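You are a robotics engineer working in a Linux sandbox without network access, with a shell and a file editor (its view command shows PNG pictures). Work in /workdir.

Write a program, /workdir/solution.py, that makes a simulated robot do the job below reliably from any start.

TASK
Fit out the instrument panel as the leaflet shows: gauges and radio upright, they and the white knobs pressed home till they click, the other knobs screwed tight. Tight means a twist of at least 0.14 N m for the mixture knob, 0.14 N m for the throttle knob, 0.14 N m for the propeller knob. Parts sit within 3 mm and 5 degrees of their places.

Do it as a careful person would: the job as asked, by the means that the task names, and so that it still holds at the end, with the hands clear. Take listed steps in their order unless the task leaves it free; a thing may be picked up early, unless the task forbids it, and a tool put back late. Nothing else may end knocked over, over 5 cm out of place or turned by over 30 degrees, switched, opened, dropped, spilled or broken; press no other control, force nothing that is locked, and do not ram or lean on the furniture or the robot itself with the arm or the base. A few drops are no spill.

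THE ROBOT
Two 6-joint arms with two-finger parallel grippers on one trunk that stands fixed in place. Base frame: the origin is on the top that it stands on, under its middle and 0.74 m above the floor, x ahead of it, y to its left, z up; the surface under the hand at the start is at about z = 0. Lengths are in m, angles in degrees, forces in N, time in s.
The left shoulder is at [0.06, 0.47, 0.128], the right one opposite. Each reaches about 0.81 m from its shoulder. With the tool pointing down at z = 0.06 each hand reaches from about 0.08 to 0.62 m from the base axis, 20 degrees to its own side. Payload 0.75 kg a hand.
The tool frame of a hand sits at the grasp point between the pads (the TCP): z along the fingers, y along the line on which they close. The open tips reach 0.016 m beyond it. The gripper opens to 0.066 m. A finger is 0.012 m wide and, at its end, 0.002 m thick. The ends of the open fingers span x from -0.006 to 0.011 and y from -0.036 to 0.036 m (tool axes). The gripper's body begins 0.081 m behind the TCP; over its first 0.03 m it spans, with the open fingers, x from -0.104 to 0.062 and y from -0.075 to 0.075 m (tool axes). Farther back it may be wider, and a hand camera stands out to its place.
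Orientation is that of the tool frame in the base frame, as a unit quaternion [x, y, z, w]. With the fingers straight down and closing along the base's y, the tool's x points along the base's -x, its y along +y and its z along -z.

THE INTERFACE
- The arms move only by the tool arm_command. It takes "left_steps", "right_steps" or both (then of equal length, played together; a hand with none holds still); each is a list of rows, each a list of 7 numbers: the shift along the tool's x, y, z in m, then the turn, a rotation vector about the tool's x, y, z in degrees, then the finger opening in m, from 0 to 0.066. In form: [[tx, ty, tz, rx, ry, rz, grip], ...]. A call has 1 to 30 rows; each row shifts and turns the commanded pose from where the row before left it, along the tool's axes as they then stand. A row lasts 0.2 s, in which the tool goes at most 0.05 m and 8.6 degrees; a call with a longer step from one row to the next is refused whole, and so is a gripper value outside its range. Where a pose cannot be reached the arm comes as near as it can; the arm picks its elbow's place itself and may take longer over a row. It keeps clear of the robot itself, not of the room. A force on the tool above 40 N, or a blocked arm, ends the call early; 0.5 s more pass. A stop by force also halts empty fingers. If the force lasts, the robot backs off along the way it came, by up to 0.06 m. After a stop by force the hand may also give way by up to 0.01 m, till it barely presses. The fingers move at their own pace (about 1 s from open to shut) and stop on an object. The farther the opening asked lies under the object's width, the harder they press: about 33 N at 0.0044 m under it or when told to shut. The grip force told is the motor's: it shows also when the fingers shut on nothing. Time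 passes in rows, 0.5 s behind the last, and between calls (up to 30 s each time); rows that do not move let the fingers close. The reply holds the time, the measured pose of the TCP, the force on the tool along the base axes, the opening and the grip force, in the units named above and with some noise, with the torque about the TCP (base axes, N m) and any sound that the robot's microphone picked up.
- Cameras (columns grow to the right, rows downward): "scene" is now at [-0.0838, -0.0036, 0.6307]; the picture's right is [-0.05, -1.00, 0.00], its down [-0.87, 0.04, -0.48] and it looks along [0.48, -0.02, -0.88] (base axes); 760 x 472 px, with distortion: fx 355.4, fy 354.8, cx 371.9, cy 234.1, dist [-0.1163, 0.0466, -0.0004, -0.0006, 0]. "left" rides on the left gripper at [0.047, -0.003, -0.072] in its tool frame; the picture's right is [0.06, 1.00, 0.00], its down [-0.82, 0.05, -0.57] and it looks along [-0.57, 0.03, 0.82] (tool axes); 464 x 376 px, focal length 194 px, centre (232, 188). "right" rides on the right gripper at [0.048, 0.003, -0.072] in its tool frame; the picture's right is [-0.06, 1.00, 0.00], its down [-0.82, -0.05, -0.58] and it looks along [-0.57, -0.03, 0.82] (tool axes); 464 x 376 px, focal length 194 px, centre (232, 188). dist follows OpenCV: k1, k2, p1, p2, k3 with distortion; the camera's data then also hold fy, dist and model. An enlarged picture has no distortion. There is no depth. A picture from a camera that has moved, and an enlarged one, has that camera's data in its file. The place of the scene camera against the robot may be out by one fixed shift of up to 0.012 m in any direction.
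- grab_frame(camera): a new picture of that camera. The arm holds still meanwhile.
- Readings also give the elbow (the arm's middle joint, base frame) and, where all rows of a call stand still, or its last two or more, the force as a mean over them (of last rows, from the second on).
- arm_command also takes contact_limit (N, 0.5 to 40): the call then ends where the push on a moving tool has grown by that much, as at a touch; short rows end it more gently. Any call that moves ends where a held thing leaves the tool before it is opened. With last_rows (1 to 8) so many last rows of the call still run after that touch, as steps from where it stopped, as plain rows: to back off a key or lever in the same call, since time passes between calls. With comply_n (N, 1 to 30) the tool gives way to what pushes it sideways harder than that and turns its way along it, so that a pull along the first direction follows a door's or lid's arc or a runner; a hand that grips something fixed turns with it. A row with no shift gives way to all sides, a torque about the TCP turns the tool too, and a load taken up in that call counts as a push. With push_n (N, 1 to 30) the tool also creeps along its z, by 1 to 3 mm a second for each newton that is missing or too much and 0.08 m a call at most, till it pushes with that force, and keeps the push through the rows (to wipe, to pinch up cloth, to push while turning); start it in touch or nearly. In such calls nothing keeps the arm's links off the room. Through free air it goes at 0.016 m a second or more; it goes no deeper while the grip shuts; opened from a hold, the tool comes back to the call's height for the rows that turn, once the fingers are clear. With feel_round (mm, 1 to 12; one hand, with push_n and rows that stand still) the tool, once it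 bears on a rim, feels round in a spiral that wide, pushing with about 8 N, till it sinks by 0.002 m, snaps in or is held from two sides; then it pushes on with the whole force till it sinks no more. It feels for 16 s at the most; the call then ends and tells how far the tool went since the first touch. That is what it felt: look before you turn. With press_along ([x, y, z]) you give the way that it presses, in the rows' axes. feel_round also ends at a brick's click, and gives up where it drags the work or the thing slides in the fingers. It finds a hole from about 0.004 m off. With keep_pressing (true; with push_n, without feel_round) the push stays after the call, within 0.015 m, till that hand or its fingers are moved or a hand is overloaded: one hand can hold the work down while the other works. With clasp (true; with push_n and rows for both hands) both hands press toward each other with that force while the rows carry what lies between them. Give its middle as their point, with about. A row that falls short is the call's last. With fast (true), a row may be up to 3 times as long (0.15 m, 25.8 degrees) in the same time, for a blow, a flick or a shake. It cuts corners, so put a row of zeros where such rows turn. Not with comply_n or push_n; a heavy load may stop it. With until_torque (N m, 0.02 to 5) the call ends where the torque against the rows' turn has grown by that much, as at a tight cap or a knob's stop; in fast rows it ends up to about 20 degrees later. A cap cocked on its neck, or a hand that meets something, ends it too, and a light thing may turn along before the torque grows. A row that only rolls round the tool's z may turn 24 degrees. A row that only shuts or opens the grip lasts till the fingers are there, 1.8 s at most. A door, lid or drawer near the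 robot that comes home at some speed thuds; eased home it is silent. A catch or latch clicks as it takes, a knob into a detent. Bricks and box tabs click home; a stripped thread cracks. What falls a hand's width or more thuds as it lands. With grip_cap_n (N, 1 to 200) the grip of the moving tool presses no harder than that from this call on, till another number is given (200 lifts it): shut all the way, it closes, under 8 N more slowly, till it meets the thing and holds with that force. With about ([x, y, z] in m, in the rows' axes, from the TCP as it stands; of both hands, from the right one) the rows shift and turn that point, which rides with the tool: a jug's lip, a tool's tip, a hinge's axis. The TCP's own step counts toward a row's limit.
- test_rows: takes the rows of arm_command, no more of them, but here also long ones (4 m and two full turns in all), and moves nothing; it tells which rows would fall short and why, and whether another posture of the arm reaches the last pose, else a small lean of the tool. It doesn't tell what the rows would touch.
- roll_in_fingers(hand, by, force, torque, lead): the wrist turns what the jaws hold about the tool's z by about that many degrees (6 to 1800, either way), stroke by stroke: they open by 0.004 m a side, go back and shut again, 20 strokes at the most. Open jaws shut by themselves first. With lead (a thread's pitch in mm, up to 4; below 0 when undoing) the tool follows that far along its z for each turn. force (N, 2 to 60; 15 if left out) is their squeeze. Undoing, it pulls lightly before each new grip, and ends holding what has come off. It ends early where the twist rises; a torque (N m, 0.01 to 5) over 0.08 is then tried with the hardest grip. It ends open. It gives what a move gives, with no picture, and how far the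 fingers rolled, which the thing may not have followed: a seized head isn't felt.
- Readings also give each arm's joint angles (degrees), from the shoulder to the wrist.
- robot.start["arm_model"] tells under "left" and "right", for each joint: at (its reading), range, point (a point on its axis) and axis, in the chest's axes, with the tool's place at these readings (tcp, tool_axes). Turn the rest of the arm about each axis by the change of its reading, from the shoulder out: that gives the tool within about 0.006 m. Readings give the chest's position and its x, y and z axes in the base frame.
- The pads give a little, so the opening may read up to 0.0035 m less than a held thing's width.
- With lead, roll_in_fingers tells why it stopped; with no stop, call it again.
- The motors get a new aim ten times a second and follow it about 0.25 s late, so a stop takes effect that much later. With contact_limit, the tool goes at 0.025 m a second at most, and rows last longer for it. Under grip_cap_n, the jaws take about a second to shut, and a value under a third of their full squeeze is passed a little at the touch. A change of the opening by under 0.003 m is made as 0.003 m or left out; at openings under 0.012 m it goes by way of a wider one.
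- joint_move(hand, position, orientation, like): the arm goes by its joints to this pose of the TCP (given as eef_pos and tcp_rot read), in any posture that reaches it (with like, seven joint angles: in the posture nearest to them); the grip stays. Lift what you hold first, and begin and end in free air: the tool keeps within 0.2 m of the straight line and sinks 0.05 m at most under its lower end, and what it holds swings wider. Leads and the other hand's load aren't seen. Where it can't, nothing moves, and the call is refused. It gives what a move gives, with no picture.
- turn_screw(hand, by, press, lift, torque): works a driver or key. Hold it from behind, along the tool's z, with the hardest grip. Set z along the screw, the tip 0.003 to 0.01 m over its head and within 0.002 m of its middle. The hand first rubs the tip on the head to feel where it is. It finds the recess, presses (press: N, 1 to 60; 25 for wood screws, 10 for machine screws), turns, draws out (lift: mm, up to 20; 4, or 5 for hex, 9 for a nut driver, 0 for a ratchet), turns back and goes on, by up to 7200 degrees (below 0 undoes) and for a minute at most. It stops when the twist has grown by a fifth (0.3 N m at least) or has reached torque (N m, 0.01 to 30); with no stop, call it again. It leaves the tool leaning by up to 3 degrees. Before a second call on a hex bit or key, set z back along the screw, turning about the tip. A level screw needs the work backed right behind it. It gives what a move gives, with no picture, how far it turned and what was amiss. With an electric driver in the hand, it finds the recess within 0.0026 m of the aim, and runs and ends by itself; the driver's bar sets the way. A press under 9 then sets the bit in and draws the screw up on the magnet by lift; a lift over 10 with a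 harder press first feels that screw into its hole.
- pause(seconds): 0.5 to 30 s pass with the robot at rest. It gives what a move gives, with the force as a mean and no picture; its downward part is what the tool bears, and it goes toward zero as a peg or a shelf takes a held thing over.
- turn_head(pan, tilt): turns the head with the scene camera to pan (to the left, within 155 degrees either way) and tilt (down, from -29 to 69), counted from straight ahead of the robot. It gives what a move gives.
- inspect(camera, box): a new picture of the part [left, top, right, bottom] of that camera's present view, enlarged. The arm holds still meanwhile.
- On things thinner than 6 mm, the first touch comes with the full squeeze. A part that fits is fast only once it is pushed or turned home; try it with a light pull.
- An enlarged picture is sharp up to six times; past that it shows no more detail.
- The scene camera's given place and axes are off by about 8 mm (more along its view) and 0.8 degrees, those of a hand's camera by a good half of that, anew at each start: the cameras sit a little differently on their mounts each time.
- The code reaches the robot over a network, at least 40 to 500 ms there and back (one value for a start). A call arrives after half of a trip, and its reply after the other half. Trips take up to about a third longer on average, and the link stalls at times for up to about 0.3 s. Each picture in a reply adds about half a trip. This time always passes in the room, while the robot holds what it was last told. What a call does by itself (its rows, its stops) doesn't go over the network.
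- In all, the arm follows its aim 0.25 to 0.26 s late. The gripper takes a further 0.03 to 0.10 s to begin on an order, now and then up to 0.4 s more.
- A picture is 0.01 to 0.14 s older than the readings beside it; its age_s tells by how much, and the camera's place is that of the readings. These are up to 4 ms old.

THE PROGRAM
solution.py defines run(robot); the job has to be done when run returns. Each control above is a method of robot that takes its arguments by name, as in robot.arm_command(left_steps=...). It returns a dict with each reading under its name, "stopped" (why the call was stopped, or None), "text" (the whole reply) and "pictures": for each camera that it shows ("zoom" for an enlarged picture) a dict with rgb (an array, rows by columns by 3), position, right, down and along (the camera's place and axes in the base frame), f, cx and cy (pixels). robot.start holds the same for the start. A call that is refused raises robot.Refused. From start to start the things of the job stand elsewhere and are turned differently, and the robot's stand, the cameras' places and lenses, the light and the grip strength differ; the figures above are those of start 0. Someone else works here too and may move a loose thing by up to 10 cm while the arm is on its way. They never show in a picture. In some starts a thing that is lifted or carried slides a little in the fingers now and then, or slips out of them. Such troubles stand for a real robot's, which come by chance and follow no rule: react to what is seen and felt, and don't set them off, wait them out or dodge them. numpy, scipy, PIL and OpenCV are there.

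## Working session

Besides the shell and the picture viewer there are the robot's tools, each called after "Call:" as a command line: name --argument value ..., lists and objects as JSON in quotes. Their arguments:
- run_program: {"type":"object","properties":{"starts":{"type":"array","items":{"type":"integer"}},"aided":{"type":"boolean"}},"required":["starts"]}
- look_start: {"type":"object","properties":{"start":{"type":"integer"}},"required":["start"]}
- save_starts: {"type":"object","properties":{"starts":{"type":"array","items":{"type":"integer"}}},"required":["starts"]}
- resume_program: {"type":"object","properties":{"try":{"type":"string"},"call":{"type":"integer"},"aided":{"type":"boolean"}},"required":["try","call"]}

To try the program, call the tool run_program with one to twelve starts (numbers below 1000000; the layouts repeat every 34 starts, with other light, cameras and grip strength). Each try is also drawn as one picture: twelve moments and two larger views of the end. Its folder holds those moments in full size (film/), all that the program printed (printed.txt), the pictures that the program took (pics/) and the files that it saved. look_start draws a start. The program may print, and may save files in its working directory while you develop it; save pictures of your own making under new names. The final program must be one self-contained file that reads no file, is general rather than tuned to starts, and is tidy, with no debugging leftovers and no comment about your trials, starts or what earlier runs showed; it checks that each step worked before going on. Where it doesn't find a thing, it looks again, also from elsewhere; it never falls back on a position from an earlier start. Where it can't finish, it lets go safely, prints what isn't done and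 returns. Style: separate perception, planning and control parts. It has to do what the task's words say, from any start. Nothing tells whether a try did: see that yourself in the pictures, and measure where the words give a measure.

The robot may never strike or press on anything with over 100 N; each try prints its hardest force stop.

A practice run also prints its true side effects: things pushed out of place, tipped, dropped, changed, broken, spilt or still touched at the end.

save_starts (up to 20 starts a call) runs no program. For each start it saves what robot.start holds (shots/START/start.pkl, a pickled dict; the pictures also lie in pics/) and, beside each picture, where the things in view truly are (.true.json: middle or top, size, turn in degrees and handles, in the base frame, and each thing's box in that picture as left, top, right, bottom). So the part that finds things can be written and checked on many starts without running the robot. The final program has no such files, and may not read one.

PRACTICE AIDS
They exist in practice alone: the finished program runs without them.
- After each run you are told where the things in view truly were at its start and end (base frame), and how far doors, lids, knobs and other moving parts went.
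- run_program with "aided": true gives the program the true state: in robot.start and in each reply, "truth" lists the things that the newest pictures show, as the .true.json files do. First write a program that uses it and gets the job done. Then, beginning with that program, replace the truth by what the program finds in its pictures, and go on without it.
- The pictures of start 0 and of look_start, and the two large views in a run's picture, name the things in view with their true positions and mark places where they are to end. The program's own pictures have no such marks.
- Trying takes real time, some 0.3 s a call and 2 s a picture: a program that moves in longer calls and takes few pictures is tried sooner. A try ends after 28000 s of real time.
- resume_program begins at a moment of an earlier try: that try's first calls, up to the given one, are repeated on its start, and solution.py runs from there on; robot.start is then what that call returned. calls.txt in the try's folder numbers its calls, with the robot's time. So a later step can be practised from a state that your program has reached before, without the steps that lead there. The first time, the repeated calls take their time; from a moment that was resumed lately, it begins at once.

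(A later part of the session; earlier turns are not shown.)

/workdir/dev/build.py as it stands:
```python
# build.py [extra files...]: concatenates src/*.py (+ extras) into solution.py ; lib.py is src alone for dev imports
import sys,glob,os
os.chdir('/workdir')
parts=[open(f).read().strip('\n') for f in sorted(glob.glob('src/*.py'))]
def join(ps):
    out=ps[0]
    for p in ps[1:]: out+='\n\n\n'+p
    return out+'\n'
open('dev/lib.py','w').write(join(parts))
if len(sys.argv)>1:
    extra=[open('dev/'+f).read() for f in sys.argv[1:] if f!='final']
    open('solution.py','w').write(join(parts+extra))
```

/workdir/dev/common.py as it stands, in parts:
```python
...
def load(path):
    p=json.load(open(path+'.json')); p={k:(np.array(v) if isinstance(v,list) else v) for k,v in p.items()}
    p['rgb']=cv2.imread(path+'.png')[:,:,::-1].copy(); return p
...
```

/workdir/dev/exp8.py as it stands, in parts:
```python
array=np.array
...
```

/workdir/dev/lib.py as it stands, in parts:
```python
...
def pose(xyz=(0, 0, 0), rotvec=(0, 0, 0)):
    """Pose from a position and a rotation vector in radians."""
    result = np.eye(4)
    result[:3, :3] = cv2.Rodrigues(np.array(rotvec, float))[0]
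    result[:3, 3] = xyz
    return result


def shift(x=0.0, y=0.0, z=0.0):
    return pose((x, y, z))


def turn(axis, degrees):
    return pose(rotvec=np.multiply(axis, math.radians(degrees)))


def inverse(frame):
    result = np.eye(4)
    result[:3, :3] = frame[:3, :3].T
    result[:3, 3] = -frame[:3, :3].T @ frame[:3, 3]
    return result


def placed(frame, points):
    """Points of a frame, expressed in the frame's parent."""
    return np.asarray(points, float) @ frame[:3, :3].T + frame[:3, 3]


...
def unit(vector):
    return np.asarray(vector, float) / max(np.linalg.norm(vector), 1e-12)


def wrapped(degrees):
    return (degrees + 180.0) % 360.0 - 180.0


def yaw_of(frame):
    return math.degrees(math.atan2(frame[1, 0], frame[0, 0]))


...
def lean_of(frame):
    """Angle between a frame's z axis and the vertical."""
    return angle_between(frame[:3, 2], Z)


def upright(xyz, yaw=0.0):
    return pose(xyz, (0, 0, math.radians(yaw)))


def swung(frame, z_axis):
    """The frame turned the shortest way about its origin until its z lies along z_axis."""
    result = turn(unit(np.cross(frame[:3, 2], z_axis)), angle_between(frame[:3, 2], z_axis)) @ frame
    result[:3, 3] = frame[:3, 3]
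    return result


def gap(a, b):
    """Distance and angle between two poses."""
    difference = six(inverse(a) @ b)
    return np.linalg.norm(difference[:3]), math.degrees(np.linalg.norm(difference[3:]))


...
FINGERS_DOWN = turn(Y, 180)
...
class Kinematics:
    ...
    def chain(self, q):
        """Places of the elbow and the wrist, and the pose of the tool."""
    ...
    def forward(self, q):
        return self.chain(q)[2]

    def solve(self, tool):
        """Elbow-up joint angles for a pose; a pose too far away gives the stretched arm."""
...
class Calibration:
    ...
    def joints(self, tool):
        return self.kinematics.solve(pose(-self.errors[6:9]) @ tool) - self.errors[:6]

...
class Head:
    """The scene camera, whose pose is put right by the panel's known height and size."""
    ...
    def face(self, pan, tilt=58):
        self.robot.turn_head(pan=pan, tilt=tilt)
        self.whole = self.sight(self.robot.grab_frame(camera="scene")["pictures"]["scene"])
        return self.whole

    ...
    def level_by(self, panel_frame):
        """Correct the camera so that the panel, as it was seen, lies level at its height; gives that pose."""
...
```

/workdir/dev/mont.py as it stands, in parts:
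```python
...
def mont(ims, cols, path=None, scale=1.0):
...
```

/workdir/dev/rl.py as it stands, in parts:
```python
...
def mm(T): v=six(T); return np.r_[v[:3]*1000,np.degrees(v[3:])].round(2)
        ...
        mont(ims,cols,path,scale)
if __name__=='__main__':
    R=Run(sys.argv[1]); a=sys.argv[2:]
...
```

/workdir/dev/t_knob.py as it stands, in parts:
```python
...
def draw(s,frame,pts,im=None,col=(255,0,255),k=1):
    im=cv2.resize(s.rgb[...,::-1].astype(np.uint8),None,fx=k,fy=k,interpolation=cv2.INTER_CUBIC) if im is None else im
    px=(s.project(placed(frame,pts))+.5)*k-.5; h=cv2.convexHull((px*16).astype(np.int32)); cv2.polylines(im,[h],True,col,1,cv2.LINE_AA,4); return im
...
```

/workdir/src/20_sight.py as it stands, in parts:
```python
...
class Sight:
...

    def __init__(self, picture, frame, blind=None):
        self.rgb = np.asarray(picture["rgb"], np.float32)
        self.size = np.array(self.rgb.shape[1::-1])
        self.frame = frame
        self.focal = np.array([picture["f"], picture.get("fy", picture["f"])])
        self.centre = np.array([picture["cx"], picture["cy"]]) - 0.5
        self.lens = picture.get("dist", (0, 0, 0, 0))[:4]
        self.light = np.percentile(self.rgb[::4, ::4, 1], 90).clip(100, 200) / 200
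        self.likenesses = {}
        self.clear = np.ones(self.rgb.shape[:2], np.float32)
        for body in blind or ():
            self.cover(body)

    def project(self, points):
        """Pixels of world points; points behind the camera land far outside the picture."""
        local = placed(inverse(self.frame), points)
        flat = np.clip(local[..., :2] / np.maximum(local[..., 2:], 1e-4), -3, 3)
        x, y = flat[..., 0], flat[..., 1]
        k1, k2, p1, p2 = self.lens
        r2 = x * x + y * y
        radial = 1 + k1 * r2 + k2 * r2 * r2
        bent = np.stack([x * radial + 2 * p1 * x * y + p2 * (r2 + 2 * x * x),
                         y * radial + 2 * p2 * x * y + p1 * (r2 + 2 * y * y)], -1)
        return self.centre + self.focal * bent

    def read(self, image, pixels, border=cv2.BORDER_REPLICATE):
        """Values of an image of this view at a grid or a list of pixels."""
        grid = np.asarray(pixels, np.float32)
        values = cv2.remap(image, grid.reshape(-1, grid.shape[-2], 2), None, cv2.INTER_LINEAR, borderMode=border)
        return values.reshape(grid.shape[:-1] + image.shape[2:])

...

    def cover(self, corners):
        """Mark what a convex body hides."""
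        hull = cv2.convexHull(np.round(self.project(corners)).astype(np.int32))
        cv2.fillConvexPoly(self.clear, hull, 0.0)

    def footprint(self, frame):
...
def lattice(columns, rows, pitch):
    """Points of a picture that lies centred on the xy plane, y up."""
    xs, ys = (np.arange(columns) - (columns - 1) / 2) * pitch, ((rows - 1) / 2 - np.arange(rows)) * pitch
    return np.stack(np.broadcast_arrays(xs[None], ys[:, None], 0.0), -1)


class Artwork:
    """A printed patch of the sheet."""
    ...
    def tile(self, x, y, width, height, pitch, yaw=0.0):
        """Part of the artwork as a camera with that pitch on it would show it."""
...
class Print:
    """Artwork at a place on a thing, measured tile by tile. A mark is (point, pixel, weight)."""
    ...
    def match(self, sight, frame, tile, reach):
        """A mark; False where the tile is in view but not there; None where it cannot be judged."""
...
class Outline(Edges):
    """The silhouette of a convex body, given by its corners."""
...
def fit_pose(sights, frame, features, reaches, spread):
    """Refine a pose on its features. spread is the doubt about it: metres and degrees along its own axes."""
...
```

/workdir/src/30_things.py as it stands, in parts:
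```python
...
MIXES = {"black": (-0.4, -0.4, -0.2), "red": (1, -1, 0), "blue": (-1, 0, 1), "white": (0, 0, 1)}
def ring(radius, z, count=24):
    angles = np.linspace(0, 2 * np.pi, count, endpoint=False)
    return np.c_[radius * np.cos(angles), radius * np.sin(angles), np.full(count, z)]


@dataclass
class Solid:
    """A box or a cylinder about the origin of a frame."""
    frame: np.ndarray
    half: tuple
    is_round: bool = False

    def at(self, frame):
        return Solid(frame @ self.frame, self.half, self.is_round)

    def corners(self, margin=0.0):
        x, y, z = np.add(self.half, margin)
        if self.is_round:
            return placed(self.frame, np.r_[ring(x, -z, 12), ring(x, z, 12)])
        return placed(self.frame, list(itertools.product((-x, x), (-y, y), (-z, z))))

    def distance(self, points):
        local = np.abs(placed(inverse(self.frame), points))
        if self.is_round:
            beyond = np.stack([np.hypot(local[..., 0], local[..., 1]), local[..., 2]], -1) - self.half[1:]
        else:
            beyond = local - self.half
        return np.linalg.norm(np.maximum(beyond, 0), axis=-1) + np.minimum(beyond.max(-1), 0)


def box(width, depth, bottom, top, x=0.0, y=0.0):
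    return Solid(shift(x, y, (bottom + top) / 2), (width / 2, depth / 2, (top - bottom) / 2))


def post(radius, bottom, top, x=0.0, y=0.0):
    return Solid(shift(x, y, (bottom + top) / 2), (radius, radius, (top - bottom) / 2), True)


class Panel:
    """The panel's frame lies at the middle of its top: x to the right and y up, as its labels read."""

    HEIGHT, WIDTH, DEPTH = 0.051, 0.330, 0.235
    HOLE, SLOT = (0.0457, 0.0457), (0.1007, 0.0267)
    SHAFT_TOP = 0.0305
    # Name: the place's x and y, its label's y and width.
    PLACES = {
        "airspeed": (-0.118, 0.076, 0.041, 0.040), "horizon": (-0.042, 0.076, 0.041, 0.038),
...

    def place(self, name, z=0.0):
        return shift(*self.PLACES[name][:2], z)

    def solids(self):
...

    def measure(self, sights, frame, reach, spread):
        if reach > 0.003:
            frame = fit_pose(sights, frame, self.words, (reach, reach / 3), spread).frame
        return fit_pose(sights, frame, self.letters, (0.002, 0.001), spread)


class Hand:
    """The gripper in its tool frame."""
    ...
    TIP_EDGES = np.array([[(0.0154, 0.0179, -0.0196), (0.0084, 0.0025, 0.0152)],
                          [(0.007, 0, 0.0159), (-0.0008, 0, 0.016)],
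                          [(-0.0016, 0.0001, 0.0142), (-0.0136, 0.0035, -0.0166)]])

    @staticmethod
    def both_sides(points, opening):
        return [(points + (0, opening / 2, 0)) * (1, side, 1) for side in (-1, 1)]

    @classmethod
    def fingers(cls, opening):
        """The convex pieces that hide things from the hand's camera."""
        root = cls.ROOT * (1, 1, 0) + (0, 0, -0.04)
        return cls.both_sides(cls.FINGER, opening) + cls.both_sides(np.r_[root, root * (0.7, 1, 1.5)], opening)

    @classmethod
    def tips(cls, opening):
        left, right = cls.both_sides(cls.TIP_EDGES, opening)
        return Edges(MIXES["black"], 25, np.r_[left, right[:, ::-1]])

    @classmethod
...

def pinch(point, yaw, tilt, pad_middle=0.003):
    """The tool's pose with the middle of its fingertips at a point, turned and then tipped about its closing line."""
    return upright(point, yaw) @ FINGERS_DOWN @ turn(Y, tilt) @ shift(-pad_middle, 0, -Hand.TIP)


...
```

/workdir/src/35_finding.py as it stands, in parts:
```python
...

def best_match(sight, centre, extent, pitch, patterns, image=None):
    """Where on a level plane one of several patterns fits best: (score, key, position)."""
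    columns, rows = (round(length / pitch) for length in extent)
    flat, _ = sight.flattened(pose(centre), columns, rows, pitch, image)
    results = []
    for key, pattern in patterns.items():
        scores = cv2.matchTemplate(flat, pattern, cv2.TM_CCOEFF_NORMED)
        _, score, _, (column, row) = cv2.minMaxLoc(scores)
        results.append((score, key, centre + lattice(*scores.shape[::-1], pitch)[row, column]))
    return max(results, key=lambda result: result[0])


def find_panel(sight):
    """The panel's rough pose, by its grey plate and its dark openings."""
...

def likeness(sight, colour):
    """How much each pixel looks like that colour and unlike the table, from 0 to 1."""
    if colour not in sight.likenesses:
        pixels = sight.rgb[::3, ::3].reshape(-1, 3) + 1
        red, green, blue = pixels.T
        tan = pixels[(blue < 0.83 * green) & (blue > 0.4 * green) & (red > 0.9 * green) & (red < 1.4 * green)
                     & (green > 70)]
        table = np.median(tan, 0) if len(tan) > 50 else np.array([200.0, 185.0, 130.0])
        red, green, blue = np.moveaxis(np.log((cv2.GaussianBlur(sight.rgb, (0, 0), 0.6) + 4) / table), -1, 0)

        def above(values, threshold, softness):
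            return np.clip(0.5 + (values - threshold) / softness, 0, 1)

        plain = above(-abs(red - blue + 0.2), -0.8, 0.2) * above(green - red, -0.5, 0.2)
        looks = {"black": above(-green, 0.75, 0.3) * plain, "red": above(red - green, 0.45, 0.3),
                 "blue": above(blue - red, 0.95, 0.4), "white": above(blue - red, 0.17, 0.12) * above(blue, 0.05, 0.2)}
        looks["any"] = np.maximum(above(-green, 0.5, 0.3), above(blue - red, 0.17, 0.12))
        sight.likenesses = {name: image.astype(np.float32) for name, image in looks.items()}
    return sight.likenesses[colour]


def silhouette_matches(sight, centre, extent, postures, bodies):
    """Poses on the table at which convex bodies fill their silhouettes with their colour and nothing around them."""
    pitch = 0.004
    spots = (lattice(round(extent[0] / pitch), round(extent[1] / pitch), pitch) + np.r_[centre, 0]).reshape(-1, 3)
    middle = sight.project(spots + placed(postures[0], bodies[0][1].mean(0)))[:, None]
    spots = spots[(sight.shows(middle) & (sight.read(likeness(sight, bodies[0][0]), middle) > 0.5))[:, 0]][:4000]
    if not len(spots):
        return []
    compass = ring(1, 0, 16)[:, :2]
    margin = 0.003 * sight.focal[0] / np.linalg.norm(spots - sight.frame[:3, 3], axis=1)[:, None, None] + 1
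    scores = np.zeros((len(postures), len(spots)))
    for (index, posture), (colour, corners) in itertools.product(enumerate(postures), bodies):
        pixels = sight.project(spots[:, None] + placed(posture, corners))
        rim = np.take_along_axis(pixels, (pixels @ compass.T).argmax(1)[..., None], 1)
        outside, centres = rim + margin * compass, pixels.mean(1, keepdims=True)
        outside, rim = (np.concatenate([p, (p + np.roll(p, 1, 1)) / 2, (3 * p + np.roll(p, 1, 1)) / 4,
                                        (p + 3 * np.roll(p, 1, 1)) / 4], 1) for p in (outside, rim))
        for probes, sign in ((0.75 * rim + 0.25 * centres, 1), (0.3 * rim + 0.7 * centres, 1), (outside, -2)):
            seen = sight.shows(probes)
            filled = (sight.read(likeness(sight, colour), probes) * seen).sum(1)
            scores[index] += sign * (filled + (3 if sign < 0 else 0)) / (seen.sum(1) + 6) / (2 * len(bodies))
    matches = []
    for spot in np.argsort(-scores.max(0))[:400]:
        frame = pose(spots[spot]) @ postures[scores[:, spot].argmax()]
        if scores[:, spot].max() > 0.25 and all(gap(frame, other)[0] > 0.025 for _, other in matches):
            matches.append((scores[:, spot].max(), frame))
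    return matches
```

View /workdir/tmp/m.png

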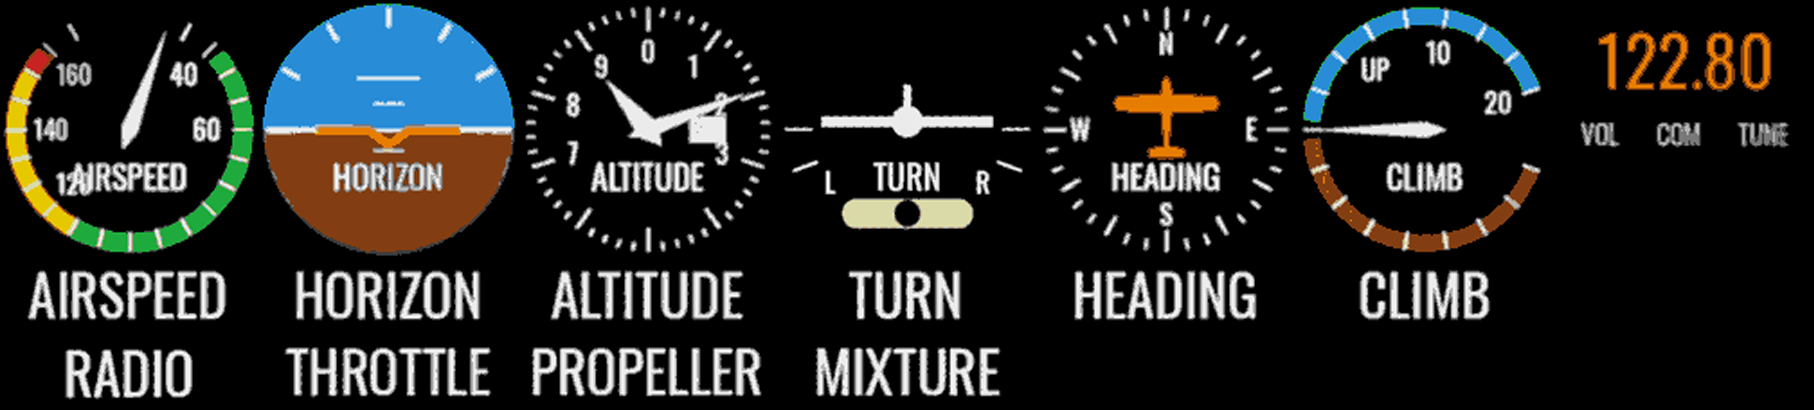

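```bash
cd /workdir; python3 - <<'E'
s=open('src/20_sight.py').read()
s=s.replace('''    def __init__(self, picture, frame, blind=None):''','''    def __init__(self, picture, frame, blinds=()):''')
s=s.replace('''        self.clear = np.ones(self.rgb.shape[:2], np.float32)
        for body in blind or ():
            self.cover(body)
''','''        self.blinds = blinds
        self.clear = np.ones(self.rgb.shape[:2], np.float32)
        self.hide([])
''')
s=s.replace('''np.maximum(local[..., 2:], 1e-4), -3, 3)''','''np.maximum(local[..., 2:], 1e-4), -50, 50)''')
s=s.replace('''        r2 = x * x + y * y
''','''        r2 = np.minimum(x * x + y * y, 3)
''')
s=s.replace('''    def cover(self, corners):
        """Mark what a convex body hides."""
        hull = cv2.convexHull(np.round(self.project(corners)).astype(np.int32))
        cv2.fillConvexPoly(self.clear, hull, 0.0)
''','''    def hide(self, solids, margin=0.002):
        """Leave out what the picture shows of these solids and of the robot."""
        self.clear[:] = 1
        for corners in [*self.blinds, *(solid.corners(margin) for solid in solids)]:
            depths = placed(inverse(self.frame), corners)[:, 2] - 0.01
            ahead = depths > 0
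            if ahead.any():
                part = (depths[ahead, None] / (depths[ahead, None] - depths[~ahead]))[..., None]
                cuts = corners[ahead, None] * (1 - part) + corners[~ahead] * part
                pixels = self.project(np.r_[corners[ahead], cuts.reshape(-1, 3)])
                cv2.fillConvexPoly(self.clear, cv2.convexHull(np.round(pixels).astype(np.int32)), 0.0)
''')
open('src/20_sight.py','w').write(s)

s=open('src/30_things.py').read()
s=s[:s.index('def pinch(')]
s+='''@dataclass
class Grasp:
    """A tool pose in a part's frame, the width that the fingers hold there and their opening on the way in."""
    frame: np.ndarray
    width: float
    opening: float
    tilt: float


def pinch(point, yaw, tilt, width, pad_middle=0.003):
    """The grasp with the middle of the fingertips at a point, turned and then tipped about their closing line."""
    frame = upright(point, yaw) @ FINGERS_DOWN @ turn(Y, tilt) @ shift(-pad_middle, 0, -Hand.TIP)
    return Grasp(frame, width, min(width + 0.02, Hand.OPEN), tilt)


class Part:
    """A loose part. Its frame lies at the middle of its face, with z out of the face.

    Its home is a pose on the panel; entry is how far above that it first meets its hole or shaft.
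    """

    TILTS = (0, 12, -12, 24, -24, 35)
    SPINS = (0,)
    LEAST_SCORE = 0.45

    def __init__(self, name, height, shape, features, home, entry):
        self.name, self.height, self.shape, self.features = name, height, shape, features
        self.home, self.entry = home, entry
        self.frame = None
        self.fitted = False

    def solids(self, frame=None):
        return [solid.at(self.frame if frame is None else frame) for solid in self.shape]

    def corners(self, frame=None, margin=0.0):
        return np.concatenate([solid.corners(margin) for solid in self.solids(frame)])

    def spun_like(self, frame, wanted):
        """Of the poses that look the same as this frame, the one nearest to the wanted pose."""
        return min((frame @ turn(Z, spin) for spin in self.SPINS), key=lambda spun: gap(spun, wanted)[1])

    def measure(self, sights, frame, reach, spread):
        reaches = [r for r in (reach, reach / 3) if r > 0.001] + [0.001, 0.001]
        return fit_pose(sights, frame, self.features, reaches, spread)


class Gauge(Part):
    HEIGHTS = {"airspeed": 0.033, "horizon": 0.045, "altitude": 0.039, "turn": 0.036, "heading": 0.042, "climb": 0.030}
    WIDTH, BEZEL = 0.054, 0.0115

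    def __init__(self, name):
        height = self.HEIGHTS[name]
        self.dial = Artwork(144 * list(self.HEIGHTS).index(name), 0, 144, 144)
        steps = (-0.0162, -0.0054, 0.0054, 0.0162)
        tiles = [(x, y, 0.016, 0.016) for x in steps for y in steps if math.hypot(x, y) < 0.02]
        shape = [box(self.WIDTH, self.WIDTH, -self.BEZEL, 0), box(0.045, 0.045, -height, 0)]
        super().__init__(name + " gauge", height, shape, [Print(self.dial, (0, 0, 0), tiles)],
                         Panel.place(name, self.BEZEL), height - self.BEZEL)

    def grasps(self, frame):
        return [pinch((0, 0, -0.007), yaw, tilt, self.WIDTH) for yaw in range(0, 360, 90) for tilt in self.TILTS]

    def search(self, sight, centre, extent):
        patterns = {yaw: self.dial.tile(0, 0, 0.042, 0.042, 0.0015, yaw) for yaw in range(0, 360, 10)}
        score, yaw, position = best_match(sight, centre + self.height * Z, np.add(extent, 0.042), 0.0015, patterns)
        return [(score, upright(position, yaw))]


class Radio(Part):
    BEZEL, SHAFT, SHAFTS = 0.0095, 0.010, (-0.0402, 0.0402)
    LYING = shift(z=0.018) @ turn(X, 80.5)

    def __init__(self):
        bezel, case = box(0.110, 0.034, -self.BEZEL, 0), box(0.100, 0.026, -0.034, 0)
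        shafts = [post(0.003, 0, self.SHAFT, x) for x in self.SHAFTS]
        tiles = [(x, 0.002, 0.011, 0.016) for x in (-0.013, -0.0045, 0.0045, 0.013)]
        tiles += [(x, -0.0105, 0.013, 0.008) for x in (-0.0157, -0.001, 0.0147)]
        features = [Print(Artwork(864, 0, 144, 84), (0, 0.0004, 0.0008), tiles),
                    Outline(MIXES["black"], 14, bezel.corners(-0.0003))]
        super().__init__("radio", 0.034, [bezel, case, *shafts], features,
                         Panel.place("radio", self.BEZEL), 0.034 - self.BEZEL)

    def grasps(self, frame):
        """Standing, it is held by its bezel; lying, by a shaft to be stood up or by face and back to be moved."""
        if lean_of(frame) < 45:
            return [pinch((0, 0, -0.0055), yaw, tilt, 0.034) for yaw in (0, 180) for tilt in self.TILTS]
        grasps = [pinch((x, -0.004, 0.0048), 90, tilt, 0.006) for x in self.SHAFTS for tilt in (32, 40, 48)]
        for yaw, tilt in itertools.product((0, 180), self.TILTS):
            grasps.append(pinch((0, 0, 0), yaw, tilt, 0.034))
            grasps[-1].frame = shift(0, 0.002, -0.017) @ turn(X, -90) @ grasps[-1].frame
        return grasps

    def search(self, sight, centre, extent):
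        bezel, case = (solid.corners() for solid in self.shape[:2])
        postures = [turn(Z, yaw) @ rest for rest in (self.LYING, shift(z=self.height)) for yaw in range(0, 360, 10)]
        return silhouette_matches(sight, centre, extent, postures, [("black", bezel), ("any", np.r_[bezel, case])])


class Knob(Part):
    SPINS = tuple(range(0, 360, 30))

    def __init__(self, name, colour, radius, height, bevel, foot, home, entry):
        crown = np.r_[ring(radius - 0.7 * bevel, 0), ring(radius, -bevel)]
        self.colour, self.radius = colour, radius
        self.body = np.r_[crown, ring(radius, foot - height)]
        outlines = [Outline(MIXES[colour], 14, body) for body in (crown, self.body)]
        super().__init__(name + " knob", height, [post(radius, -height, 0)], outlines, home, entry)

    def grasps(self, frame):
        return [pinch((0, 0, -0.62 * self.height), 0, tilt, 2 * self.radius, 0) for tilt in self.TILTS]

    def search(self, sight, centre, extent):
        return silhouette_matches(sight, centre, extent, [shift(z=self.height)], [(self.colour, self.body[::2])])


class PushKnob(Knob):
    def __init__(self, name, x):
        home = Panel.place("radio", Radio.BEZEL + 0.016) @ shift(x)
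        super().__init__(name, "white", 0.0093, 0.0145, 0.002, 0.0125, home, Radio.SHAFT - 0.0015)


class ScrewKnob(Knob):
    """Its home is where the thread catches it."""

    def __init__(self, name, colour):
        home = Panel.place(name, Panel.SHAFT_TOP + 0.0185)
        super().__init__(name, colour, 0.0138, 0.020, 0.004, 0.0045 if colour == "black" else 0.002, home, 0.002)


def kit():
    """The parts in the leaflet's order."""
    return [*(Gauge(name) for name in Gauge.HEIGHTS), Radio(),
            *(PushKnob(name, x) for name, x in zip(("volume", "tuning"), Radio.SHAFTS)),
            ScrewKnob("mixture", "red"), ScrewKnob("propeller", "blue"), ScrewKnob("throttle", "black")]
'''
s=s.replace('''    def place(self, name, z=0.0):
        return shift(*self.PLACES[name][:2], z)
''','''    @classmethod
    def place(cls, name, z=0.0):
        return shift(*cls.PLACES[name][:2], z)
''')
s=s.replace('''class Panel:''','''def rod(radius, start, end):
    length = np.linalg.norm(end - start)
    return Solid(swung(pose((start + end) / 2), end - start), (radius, radius, length / 2 + radius / 2), True)


class Panel:''')
open('src/30_things.py','w').write(s)

s=open('src/35_finding.py').read()
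s=s.replace('''    spots = (lattice(round(extent[0] / pitch), round(extent[1] / pitch), pitch) + np.r_[centre, 0]).reshape(-1, 3)
''','''    spots = (lattice(round(extent[0] / pitch), round(extent[1] / pitch), pitch) + centre).reshape(-1, 3)
''')
s=s.replace('''def likeness(''','''def find_leaflet(sight):
    """The middle of the leaflet's foot, with x pointing to its back, by where the table gives way to the paper."""
    pitch, patterns = 0.004, {}
    for yaw in range(-20, 21, 2):
        x, y, _ = np.moveaxis(placed(turn(Z, -yaw), lattice(48, 120, pitch)), -1, 0)
        paper = (abs(y) < 0.21) * ((0 < x) & (x < 0.02)) - 0.85 * (abs(y) < 0.24) * ((-0.02 < x) & (x <= 0))
        patterns[yaw] = cv2.GaussianBlur(paper.astype(np.float32), (0, 0), 0.7)
    score, yaw, position = best_match(sight, np.array([0.55, 0, 0]), (0.42, 1.2), pitch, patterns,
                                      likeness(sight, "white"))
    return score, upright(position, yaw)


def likeness(''')
s+='''

def find_part(part, views, others):
    """The part's most likely pose in some views, or None. A view is a sight and a level patch: centre and extent."""
    matches = []
    for sight, centre, extent in views:
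        sight.hide(others)
        matches += [(score, frame, sight) for score, frame in part.search(sight, np.array(centre, float), extent)]
    for score, frame, sight in sorted(matches, key=lambda match: -match[0])[:3]:
        if score > part.LEAST_SCORE and all(solid.distance(frame[:3, 3]) > 0 for solid in others):
            fit = part.measure([sight], frame, 0.005, part.doubt(frame, 0.005, 6))
            if fit.agreeing >= 4 and fit.share > 0.45:
                return fit.frame
    return None
'''
open('src/35_finding.py','w').write(s)
s=open('src/30_things.py').read()
s=s.replace('''    def measure(self, sights, frame, reach, spread):
        reaches = [r''','''    def doubt(self, frame, metres, degrees):
        """How far a part that rests on something may lie from this frame, along the frame's axes."""
        up = np.abs(frame[2, :3])
        return np.r_[metres * (1 - up) + 0.002 * up, degrees * up * (len(self.SPINS) == 1) + 0.5]

    def measure(self, sights, frame, reach, spread):
        reaches = [r''')
open('src/30_things.py','w').write(s)
E
cat > src/50_planning.py <<'E'
class Bench:
    """What stands on the table, as far as it is known."""

    # The far strip of the table with the other things on it, and the wall behind it.
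    OUT_OF_BOUNDS = [box(0.2, 2, 0, 0.1, x=0.755), box(0.2, 2, 0, 1, x=0.86)]
    # Any loose thing may have been moved, so the hand crosses the table above all of them.
    CLUTTER = box(2, 2, 0, 0.035)

    def __init__(self, shoulders):
        self.panel = Panel()
        self.leaflet = []
        self.parts = kit()
        mast = Solid(turn(Y, -11) @ shift(z=0.3), (0.034, 0.034, 0.3), True)
        self.robot = [post(0.052, 0, 0.075), mast]
        for x, y, _ in shoulders:
            self.robot += [post(0.11, 0, 0.012, x, y), post(0.075, 0, 0.16, x, y), box(0.14, 0.1, 0, 0.08, x - 0.13, y)]

    def set_leaflet(self, foot):
        self.leaflet = [Solid(foot @ turn(Y, 29) @ shift(0.01, 0, 0.155), (0.012, 0.216, 0.158)),
                        box(0.19, 0.43, 0, 0.03, x=0.11).at(foot)]

    def solids(self, without=None):
        loose = [solid for part in self.parts if part.frame is not None and part is not without
                 for solid in part.solids()]
        return self.robot + self.panel.solids() + self.leaflet + loose

    def obstacles(self, without=None):
        return self.solids(without) + self.OUT_OF_BOUNDS


def clearance(arm, postures, opening, solids, load=np.zeros((0, 3))):
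    """The least room that the gripper, its load and the forearm keep from the solids; fingertips need less."""
    skin = Hand.skin(opening)
    bulk = np.r_[np.minimum(-0.15 * skin[:, 2] - 0.004, 0.008), np.zeros(len(load)), [0.045] * 3, [0.035] * 3]
    clouds = []
    for q in postures:
        tool, (elbow, wrist, _) = arm.calibration.tool(q), arm.kinematics.chain(q)
        clouds.append(np.r_[placed(tool, np.r_[skin, load, [(0, 0, -0.15), (0, 0, -0.2)]]),
                            [wrist + (elbow - wrist) * t for t in (0.2, 0.4, 0.6, 0.8)]])
    clouds = np.array(clouds)
    low, high = clouds.min((0, 1)) - 0.08, clouds.max((0, 1)) + 0.08
    room = min(0.03, (clouds[..., 2] - bulk)[:, bulk > 0].min())
    for solid in solids:
        if solid.distance(np.clip(solid.frame[:3, 3], low, high)) < max(solid.half):
            room = min(room, (solid.distance(clouds) - bulk).min())
    return room


def raised(arm, q, height):
    """The posture with the tool lifted to at least that height, drawn in as far as the reach demands."""
    tool = arm.kinematics.forward(q)
    if tool[2, 3] >= height:
        return q
    tool[2, 3] = height
    reach = tool[:3, 3] - arm.kinematics.tool * tool[:3, 2] - arm.kinematics.shoulder
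    room = math.sqrt(max((0.985 * (arm.kinematics.upper + arm.kinematics.fore)) ** 2 - reach[2] ** 2, 0.01))
    tool[:2, 3] -= reach[:2] * max(0.0, 1 - room / np.linalg.norm(reach[:2]))
    lifted = arm.kinematics.solve(tool)
    lifted[5] = q[5] + wrapped(lifted[5] - q[5])
    return np.clip(lifted, *(arm.kinematics.limits + (5, -5)).T)


def joint_line(arm, start, end):
    """Postures from start to end, a row apart."""
    knots = [arm.kinematics.forward(q) for q in np.linspace(start, end, 5)]
    distance, angle = np.sum([gap(a, b) for a, b in zip(knots, knots[1:])], 0)
    return list(np.linspace(start, end, 2 + int(max(distance / 0.036, angle / 7.4)))[1:])


def route(arm, goal, opening, solids, load):
    """Postures that lead to the goal: straight if that is free, else over the top. Also gives their clearance."""
    at_ends = clearance(arm, [arm.q, goal], opening, solids, load)
    best = (-1.0, None)
    for height in (0.0, 0.13, 0.17, 0.22, 0.3):
        stops = [arm.q, raised(arm, arm.q, height), raised(arm, goal, height), goal]
        path = [q for a, b in zip(stops, stops[1:]) if np.abs(a - b).max() > 1e-6 for q in joint_line(arm, a, b)]
        path = path or [goal]
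        dense = [q for a, b in zip([arm.q, *path], path) for q in ((a + b) / 2, b)]
        room = clearance(arm, dense, opening, solids, load)
        if room > best[0]:
            best = (room, path)
        if room >= min(0.02, at_ends - 0.001):
            break
    return best


def view_pose(arm, target, distance, yaw, tilt):
    """The tool's pose at which its camera has the target in clear view beyond the fingers."""
    tool = turn(Z, yaw) @ FINGERS_DOWN @ turn(Y, tilt)
    camera = tool @ arm.calibration.mount
    tool[:3, 3] = target - distance * unit(camera[:3, 2] - 0.3 * camera[:3, 1]) - camera[:3, 3]
    return tool


@dataclass
class Leg:
    """One carry: an arm takes the part where it starts and lets go of it at the end, on the table or at home."""
    arm: "Arm"
    grasp: Grasp
    start: np.ndarray
    end: np.ndarray
    ends_home: bool
    merit: float


class Planner:
    """Chooses arm and grasp, and a place to set a part down where no single grasp serves."""

    LIFT = 0.06
    LEAST_ROOM = 0.008
    GOOD = 20

    def __init__(self, bench, arms):
        self.bench, self.arms = bench, arms

    def rate(self, arm, grasp, part, frame, solids):
        """How well an arm can hold a part at a pose (0: not at all), and the best of the poses that look like it."""
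        options = []
        if np.linalg.norm(frame[:3, 3] - arm.kinematics.shoulder) < 0.76:
            for spin in part.SPINS:
                spun = frame @ turn(Z, spin)
                postures = [arm.calibration.joints(shift(z=lift) @ spun @ grasp.frame) for lift in (0, self.LIFT)]
                ease = min(arm.kinematics.ease(q) for q in postures)
                if ease > 1:
                    options.append((min(ease, 15) - 0.005 * abs(postures[0][5]), postures, spun))
        best = (0.0, frame)
        for ease, postures, spun in sorted(options, key=lambda option: -option[0]):
            if ease + 16 <= best[0]:
                break
            room = clearance(arm, postures, grasp.opening, solids)
            if room > self.LEAST_ROOM:
                best = max(best, (ease + 1000 * min(room, 0.016), spun), key=lambda option: option[0])
        return best

    def holds(self, part, frame, grasps, solids):
        """The arms and grasps that can hold the part at a pose, each with its merit and the pose as held."""
        rated = [(arm, grasp, *self.rate(arm, grasp, part, frame, solids)) for arm in self.arms for grasp in grasps]
        return [hold for hold in rated if hold[2] > 0]

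    def best_leg(self, part, holds, end, solids, ends_home=False):
        legs = []
        for arm, grasp, merit, start in holds:
            end_merit, spun = self.rate(arm, grasp, part, end, solids)
            if end_merit > 0:
                merit = 0.7 * min(merit, end_merit) + 0.3 * max(merit, end_merit) - 0.1 * abs(grasp.tilt)
                legs.append(Leg(arm, grasp, start, spun, ends_home, merit))
        return max(legs, key=lambda leg: leg.merit, default=None)

    def free_places(self, part, rest, solids):
        """Poses on the table with room round the part, the nearest first."""
        here, home = part.frame[:3, 3] * (1, 1, 0), (self.bench.panel.frame @ part.home)[:3, 3]
        spots = np.r_[[here], lattice(13, 25, 0.04).reshape(-1, 3) + (0.28, 0, 0)]
        outline = part.corners(rest) * (1, 1, 0) + 0.012 * Z
        outline = np.r_[outline, (outline + outline.mean(0)) / 2, [outline.mean(0)]]
        for spot in sorted(spots, key=lambda p: np.linalg.norm(p - here) + 0.7 * np.linalg.norm(p - home)):
            for yaw in range(0, 360 // len(part.SPINS), 30):
                points = placed(upright(spot, yaw), outline)
                if all(solid.distance(points).min() > 0.022 for solid in solids):
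                    yield upright(spot, yaw) @ rest

    def by_way_of_table(self, part, holds, rest, onward, solids):
        """The best leg to a place on the table from which one of the onward holds can take the part."""
        best = (0.0, None)
        for count, place in enumerate(self.free_places(part, rest, solids)):
            leg = self.best_leg(part, holds, place, solids) if holds else None
            if leg and leg.merit > best[0]:
                after = self.best_leg(part, onward, place, solids)
                if after and min(leg.merit, after.merit) > best[0]:
                    best = (min(leg.merit, after.merit), leg)
            if best[0] > self.GOOD - count / 40:
                break
        return best[1]

    def next_leg(self, part):
        solids = self.bench.obstacles(part)
        home = self.bench.panel.frame @ part.home
        fitting = [grasp for grasp in part.grasps(home) if grasp.tilt == 0 or not isinstance(part, ScrewKnob)]
        at_home = self.holds(part, home, fitting, solids)
        if lean_of(part.frame) < 45:
            direct = self.best_leg(part, self.holds(part, part.frame, fitting, solids), home, solids, True)
            if direct:
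                return direct
        holds = self.holds(part, part.frame, part.grasps(part.frame), solids)
        leg = None
        if holds:
            leg = self.by_way_of_table(part, holds, shift(z=part.height), at_home, solids)
        return leg
E
cd dev; python3 build.py; cat > t_find.py <<'E'
from rl import *
import time
PATCHES=[((x,y,0),(0.36,0.5)) for x in (0.12,0.47) for y in (-0.44,0,0.44)]
for s in range(6):
    d=f'/workdir/runs/007_start{s}'; L=pickle.load(open(d+'/log.pkl','rb')); T=L[0][2]['truth']+[t for x in L[1:] for t in x[2].get('truth',[])]
    h=Head(None); h.whole=h.sight(load(d+'/pics/012_scene')); B=Bench([(0.06,.47,.128),(0.06,-.47,.128)]); P=B.panel; P.frame=find_panel(h.whole); z=h.sight(load(d+'/pics/015_zoom'))
    f=P.measure([z],P.frame,0.015,[.01,.01,.015,1,1,3]); P.frame=h.level_by(f.frame); sc,F=find_leaflet(h.whole); B.set_leaflet(F)
    t=[t for t in T if t['name']=='leaflet'][0]; print(s,'leaflet',round(sc,2),mm(F),t['centre'],t['yaw']+90)
    views=[(h.sight(load(d+'/pics/%s_zoom'%n)),(x,y,0),(0.36,0.5)) for n,x,y in (('005',.12,.44),('006',.47,.44),('009',.12,-.44),('010',.47,-.44),('013',.12,0),('014',.47,0))]
    for p in B.parts:
        t0=time.time(); p.frame=find_part(p,views,B.solids(p))
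        if p.frame is None: print('  ',p.name,'NOT FOUND'); continue
        c=p.corners(); c=(c.min(0)+c.max(0))/2; t=min(T,key=lambda t:np.linalg.norm(np.array(t['centre'])[:2]-c[:2]))
        print('  ',p.name,t['name'],((c-t['centre'])*1000).round(),round(wrapped(yaw_of(p.frame)-t['yaw'])),round(lean_of(p.frame)),round(time.time()-t0,1))
E
python3 t_find.py
```

```text
0 leaflet 0.53 [548. -20.   0.   0.   0.   8.] [0.625, -0.008, 0.133] 7.0
   airspeed gauge airspeed gauge [13.  9. -0.] 0 0 3.6
   horizon gauge horizon gauge [14.  7. -0.] 0 0 3.6
   altitude gauge altitude gauge [13.  9.  0.] 0 0 3.3
   turn gauge turn gauge [13.  4.  0.] 0 0 3.1
   heading gauge heading gauge [14.  7. -0.] 1 0 3.2
   climb gauge climb gauge [14.  8.  0.] 1 0 3.2
   radio radio module [ 9. -4.  1.] 0 84 1.0
   volume knob radio knob [14.  2.  0.] 165 0 0.0
   tuning knob NOT FOUND
   mixture knob mixture knob [13.  1.  1.] -112 0 0.0
   propeller knob propeller knob [10. -1. -1.] 37 0 0.0
   throttle knob throttle knob [11. -1. -0.] -157 0 0.1
1 leaflet 1.0 [524. 308.   0.   0.   0. -20.] [0.626, -0.233, 0.133] -5.0
   airspeed gauge airspeed gauge [-9.  4.  0.] 0 0 3.2
   horizon gauge horizon gauge [-10.   4.   0.] 0 0 3.3
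   altitude gauge altitude gauge [-6. -0. -0.] 0 0 3.4
   turn gauge turn gauge [-9.  4. -0.] 0 0 3.2
   heading gauge heading gauge [-6.  1. -0.] 0 0 3.3
   climb gauge climb gauge [-10.   4.   0.] 0 0 3.4
   radio radio module [-11.  10.   1.] 0 80 1.7
   volume knob radio knob [-12.  10.   2.] -164 0 0.3
   tuning knob leaflet [ -38.  158. -125.] 95 0 0.2
   mixture knob mixture knob [-11.  10.   1.] -152 0 0.0
   propeller knob propeller knob [-10.   9.  -1.] 18 1 0.0
   throttle knob throttle knob [-11.  11.   0.] -162 0 0.1
2 leaflet 0.81 [ 640. -260.    0.    0.    0.  -16.] [0.64, 0.184, 0.133] -8.0
   airspeed gauge airspeed gauge [-13.  -1.  -0.] 0 0 3.1
   horizon gauge horizon gauge [-14.  -0.  -0.] 0 0 3.1
   altitude gauge altitude gauge [-15.   0.  -0.] 0 0 3.1
   turn gauge turn gauge [-13.   0.   0.] 1 0 3.1
   heading gauge heading gauge [-13.  -1.  -0.] 1 0 3.0
   climb gauge climb gauge [-14.  -2.  -0.] 1 0 3.1
   radio NOT FOUND
   volume knob radio knob [-13.   6.  -0.] -39 0 0.2
   tuning knob radio knob [-14.  12.   1.] -161 0 0.2
   mixture knob mixture knob [-13.   6.  -1.] -7 0 0.0
   propeller knob propeller knob [-15.   4.   3.] -4 0 0.0
   throttle knob throttle knob [-14.   5.  -1.] 106 0 0.1
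3 leaflet 0.52 [520. -52.   0.   0.   0.  -2.] [0.623, -0.034, 0.133] -1.0
   airspeed gauge airspeed gauge [ -9. -18.   0.] -1 0 3.5
   horizon gauge horizon gauge [-11. -12.  -0.] -1 0 3.5
   altitude gauge altitude gauge [ -8. -17.   0.] -1 0 3.5
   turn gauge turn gauge [ -7. -20.  -0.] -1 0 3.7
   heading gauge heading gauge [ -7. -14.   0.] -1 0 3.6
   climb gauge climb gauge [ -2. -16.   0.] -1 0 3.6
   radio radio module [-25. -13.   0.] 0 82 2.6
   volume knob radio knob [-12. -13.  -0.] -71 0 0.0
   tuning knob radio knob [-18. -11.   0.] -172 0 0.0
   mixture knob mixture knob [-15. -18.  -1.] -108 0 0.0
   propeller knob propeller knob [-19. -13.  -1.] 41 0 0.0
   throttle knob throttle knob [-21. -15.  -1.] 14 0 0.1
4 leaflet 0.45 [544. -12.   0.   0.   0.   8.] [0.633, -0.001, 0.133] 7.0
   airspeed gauge airspeed gauge [ 2. -1. -0.] 1 0 3.5
   horizon gauge horizon gauge [ 2. -2.  0.] 0 0 3.5
   altitude gauge altitude gauge [ 1. -2.  0.] 1 0 3.7
   turn gauge turn gauge [ 1. -0.  0.] 0 0 3.6
   heading gauge heading gauge [ 1. -1. -0.] 0 0 3.5
   climb gauge climb gauge [ 2. -3.  0.] 0 0 3.5
   radio radio module [  1. -11.  -0.] 1 80 0.4
   volume knob radio knob [ 3. -5.  0.] -45 0 0.0
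   tuning knob radio knob [-1. -9.  1.] 78 0 0.0
   mixture knob mixture knob [ 3. -4. -1.] 129 0 0.0
   propeller knob propeller knob [ 4. -6. -1.] 165 0 0.0
   throttle knob throttle knob [ 4. -4. -2.] -23 0 0.0
5 leaflet 0.53 [536.  52.   0.   0.   0.   4.] [0.636, 0.053, 0.133] 4.0
   airspeed gauge airspeed gauge [-9.  4.  1.] 0 0 3.6
   horizon gauge horizon gauge [-11.   2.  -0.] 1 0 3.5
   altitude gauge altitude gauge [-9.  3.  0.] 0 0 3.4
   turn gauge turn gauge [-9.  4.  0.] 0 0 3.6
   heading gauge heading gauge [-10.   3.   0.] 0 0 3.7
   climb gauge climb gauge [-11.   4.   0.] 0 0 3.6
   radio radio module [-2.  2. -0.] 0 80 0.7
   volume knob radio knob [-5.  4.  1.] 118 0 0.0
   tuning knob radio knob [-7.  4.  1.] -126 0 0.0
   mixture knob mixture knob [-4.  4. -1.] 57 0 0.0
   propeller knob propeller knob [-8.  5.  0.] 167 0 0.0
   throttle knob throttle knob [-4.  4. -0.] -53 0 0.1
```

```bash
cd /workdir; python3 - <<'E'
s=open('src/35_finding.py').read()
s=s.replace('def best_match(sight, centre, extent, pitch, patterns, image=None):','def best_match(sight, centre, extent, pitch, patterns, image=None, method=cv2.TM_CCOEFF_NORMED):')
s=s.replace('cv2.matchTemplate(flat, pattern, cv2.TM_CCOEFF_NORMED)','cv2.matchTemplate(flat, pattern, method)')
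s=s.replace('''        paper = (abs(y) < 0.21) * ((0 < x) & (x < 0.02)) - 0.85 * (abs(y) < 0.24) * ((-0.02 < x) & (x <= 0))
        patterns[yaw] = cv2.GaussianBlur(paper.astype(np.float32), (0, 0), 0.7)
''','''        paper = (abs(y) < 0.21) & (0 < x) & (x < 0.02)
        around = (abs(y) < 0.24) & (abs(x) < 0.02) & ~paper
        patterns[yaw] = (paper / paper.sum() - around / around.sum()).astype(np.float32)
''')
s=s.replace('''likeness(sight, "white"))
    return score''','''likeness(sight, "white"), cv2.TM_CCORR)
    return score''')
open('src/35_finding.py','w').write(s)
E
cd dev; python3 build.py; cat >> rl.py <<'E'
E
python3 - <<'E'
s=open('/workdir/dev/rl.py').read()
s=s.replace("if __name__=='__main__':",'''def draw(sight,solids,crop=None,size=300,col=(0,255,0),img=None):
    im=np.ascontiguousarray(sight.rgb[...,::-1].astype(np.uint8)) if img is None else img
    im=(im*(0.7+0.3*sight.clear[...,None])).astype(np.uint8)
    px=sight.project(np.concatenate([s.corners() for s in solids]) if crop is None else crop); c=(px.min(0)+px.max(0))/2; r=(px.max(0)-px.min(0)).max()*0.7; k=size/2/r
    M=np.array([[k,0,size/2-k*c[0]],[0,k,size/2-k*c[1]]]); im=cv2.warpAffine(im,M,(size,size),flags=cv2.INTER_CUBIC)
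    for s in solids:
        p=sight.project(s.corners())@M[:,:2].T+M[:,2]; cv2.polylines(im,[cv2.convexHull((p*16).astype(np.int32))],True,col,1,cv2.LINE_AA,4)
    return im
if __name__=='__main__':''')
open('/workdir/dev/rl.py','w').write(s)
E
cat > t_find2.py <<'E'
from rl import *
ims=[]
for s in range(6):
    d=f'/workdir/runs/007_start{s}'; L=pickle.load(open(d+'/log.pkl','rb')); T=L[0][2]['truth']+[t for x in L[1:] for t in x[2].get('truth',[])]
    h=Head(None); h.whole=h.sight(load(d+'/pics/012_scene')); B=Bench([(0.06,.47,.128),(0.06,-.47,.128)]); P=B.panel; P.frame=find_panel(h.whole); z=h.sight(load(d+'/pics/015_zoom'))
    f=P.measure([z],P.frame,0.015,[.01,.01,.015,1,1,3]); P.frame=h.level_by(f.frame); sc,F=find_leaflet(h.whole); B.set_leaflet(F)
    t=[t for t in T if t['name']=='leaflet'][0]; print(s,'leaflet',round(sc,2),mm(F),t['centre'],t['yaw']+90)
    views=[(h.sight(load(d+'/pics/%s_zoom'%n)),(x,y,0),(0.36,0.5)) for n,x,y in (('005',.12,.44),('006',.47,.44),('009',.12,-.44),('010',.47,-.44),('013',.12,0),('014',.47,0))]
    p=B.parts[6]; M=[]
    for S,c,e in views[2:]: S.hide(B.solids()); M+=[(a,b,S) for a,b in p.search(S,np.array(c),e)]
    M.sort(key=lambda m:-m[0]); sc,F,S=M[0]; f=p.measure([S],F,0.005,p.doubt(F,.005,6)); print('  ',[round(m[0],2) for m in M[:4]],f.agreeing,f.in_view,mm(inverse(F)@f.frame))
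    ims+=[draw(S,p.solids(F)),draw(S,p.solids(f.frame))]
mont(ims,4,'/workdir/tmp/m.png',1)
E
python3 t_find2.py
```

```text
0 leaflet 0.84 [548. -16.   0.   0.   0.   8.] [0.625, -0.008, 0.133] 7.0
   [np.float64(0.75), np.float64(0.73), np.float64(0.68), np.float64(0.61)] 55 80 [-2.69 -1.17  2.96  3.76 -4.65  0.64]
1 leaflet 0.84 [ 524. -224.    0.    0.    0.   -4.] [0.626, -0.233, 0.133] -5.0
   [np.float64(0.75), np.float64(0.62), np.float64(0.57), np.float64(0.57)] 40 77 [-1.02 -0.31 -0.91 -0.05 -1.74  0.77]
2 leaflet 0.77 [536. 208.   0.   0.   0.  -8.] [0.64, 0.184, 0.133] -8.0
   [np.float64(0.72), np.float64(0.71), np.float64(0.56), np.float64(0.45)] 32 88 [ 0.25 -1.27  0.97 -2.01 -3.49 -2.71]
3 leaflet 0.83 [520. -52.   0.   0.   0.  -2.] [0.623, -0.034, 0.133] -1.0
   [np.float64(0.65), np.float64(0.63), np.float64(0.61), np.float64(0.6)] 41 73 [-3.72 -0.56 -1.63  1.19 -1.69  0.81]
4 leaflet 0.63 [548. -20.   0.   0.   0.   8.] [0.633, -0.001, 0.133] 7.0
   [np.float64(0.7), np.float64(0.47), np.float64(0.47), np.float64(0.42)] 43 75 [ 1.06 -1.2  -0.43 -0.22  3.69  0.83]
5 leaflet 0.85 [536.  52.   0.   0.   0.   4.] [0.636, 0.053, 0.133] 4.0
   [np.float64(0.71), np.float64(0.69), np.float64(0.62), np.float64(0.62)] 21 77 [ 0.35  2.95  0.12  0.1  -0.29  2.84]
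```

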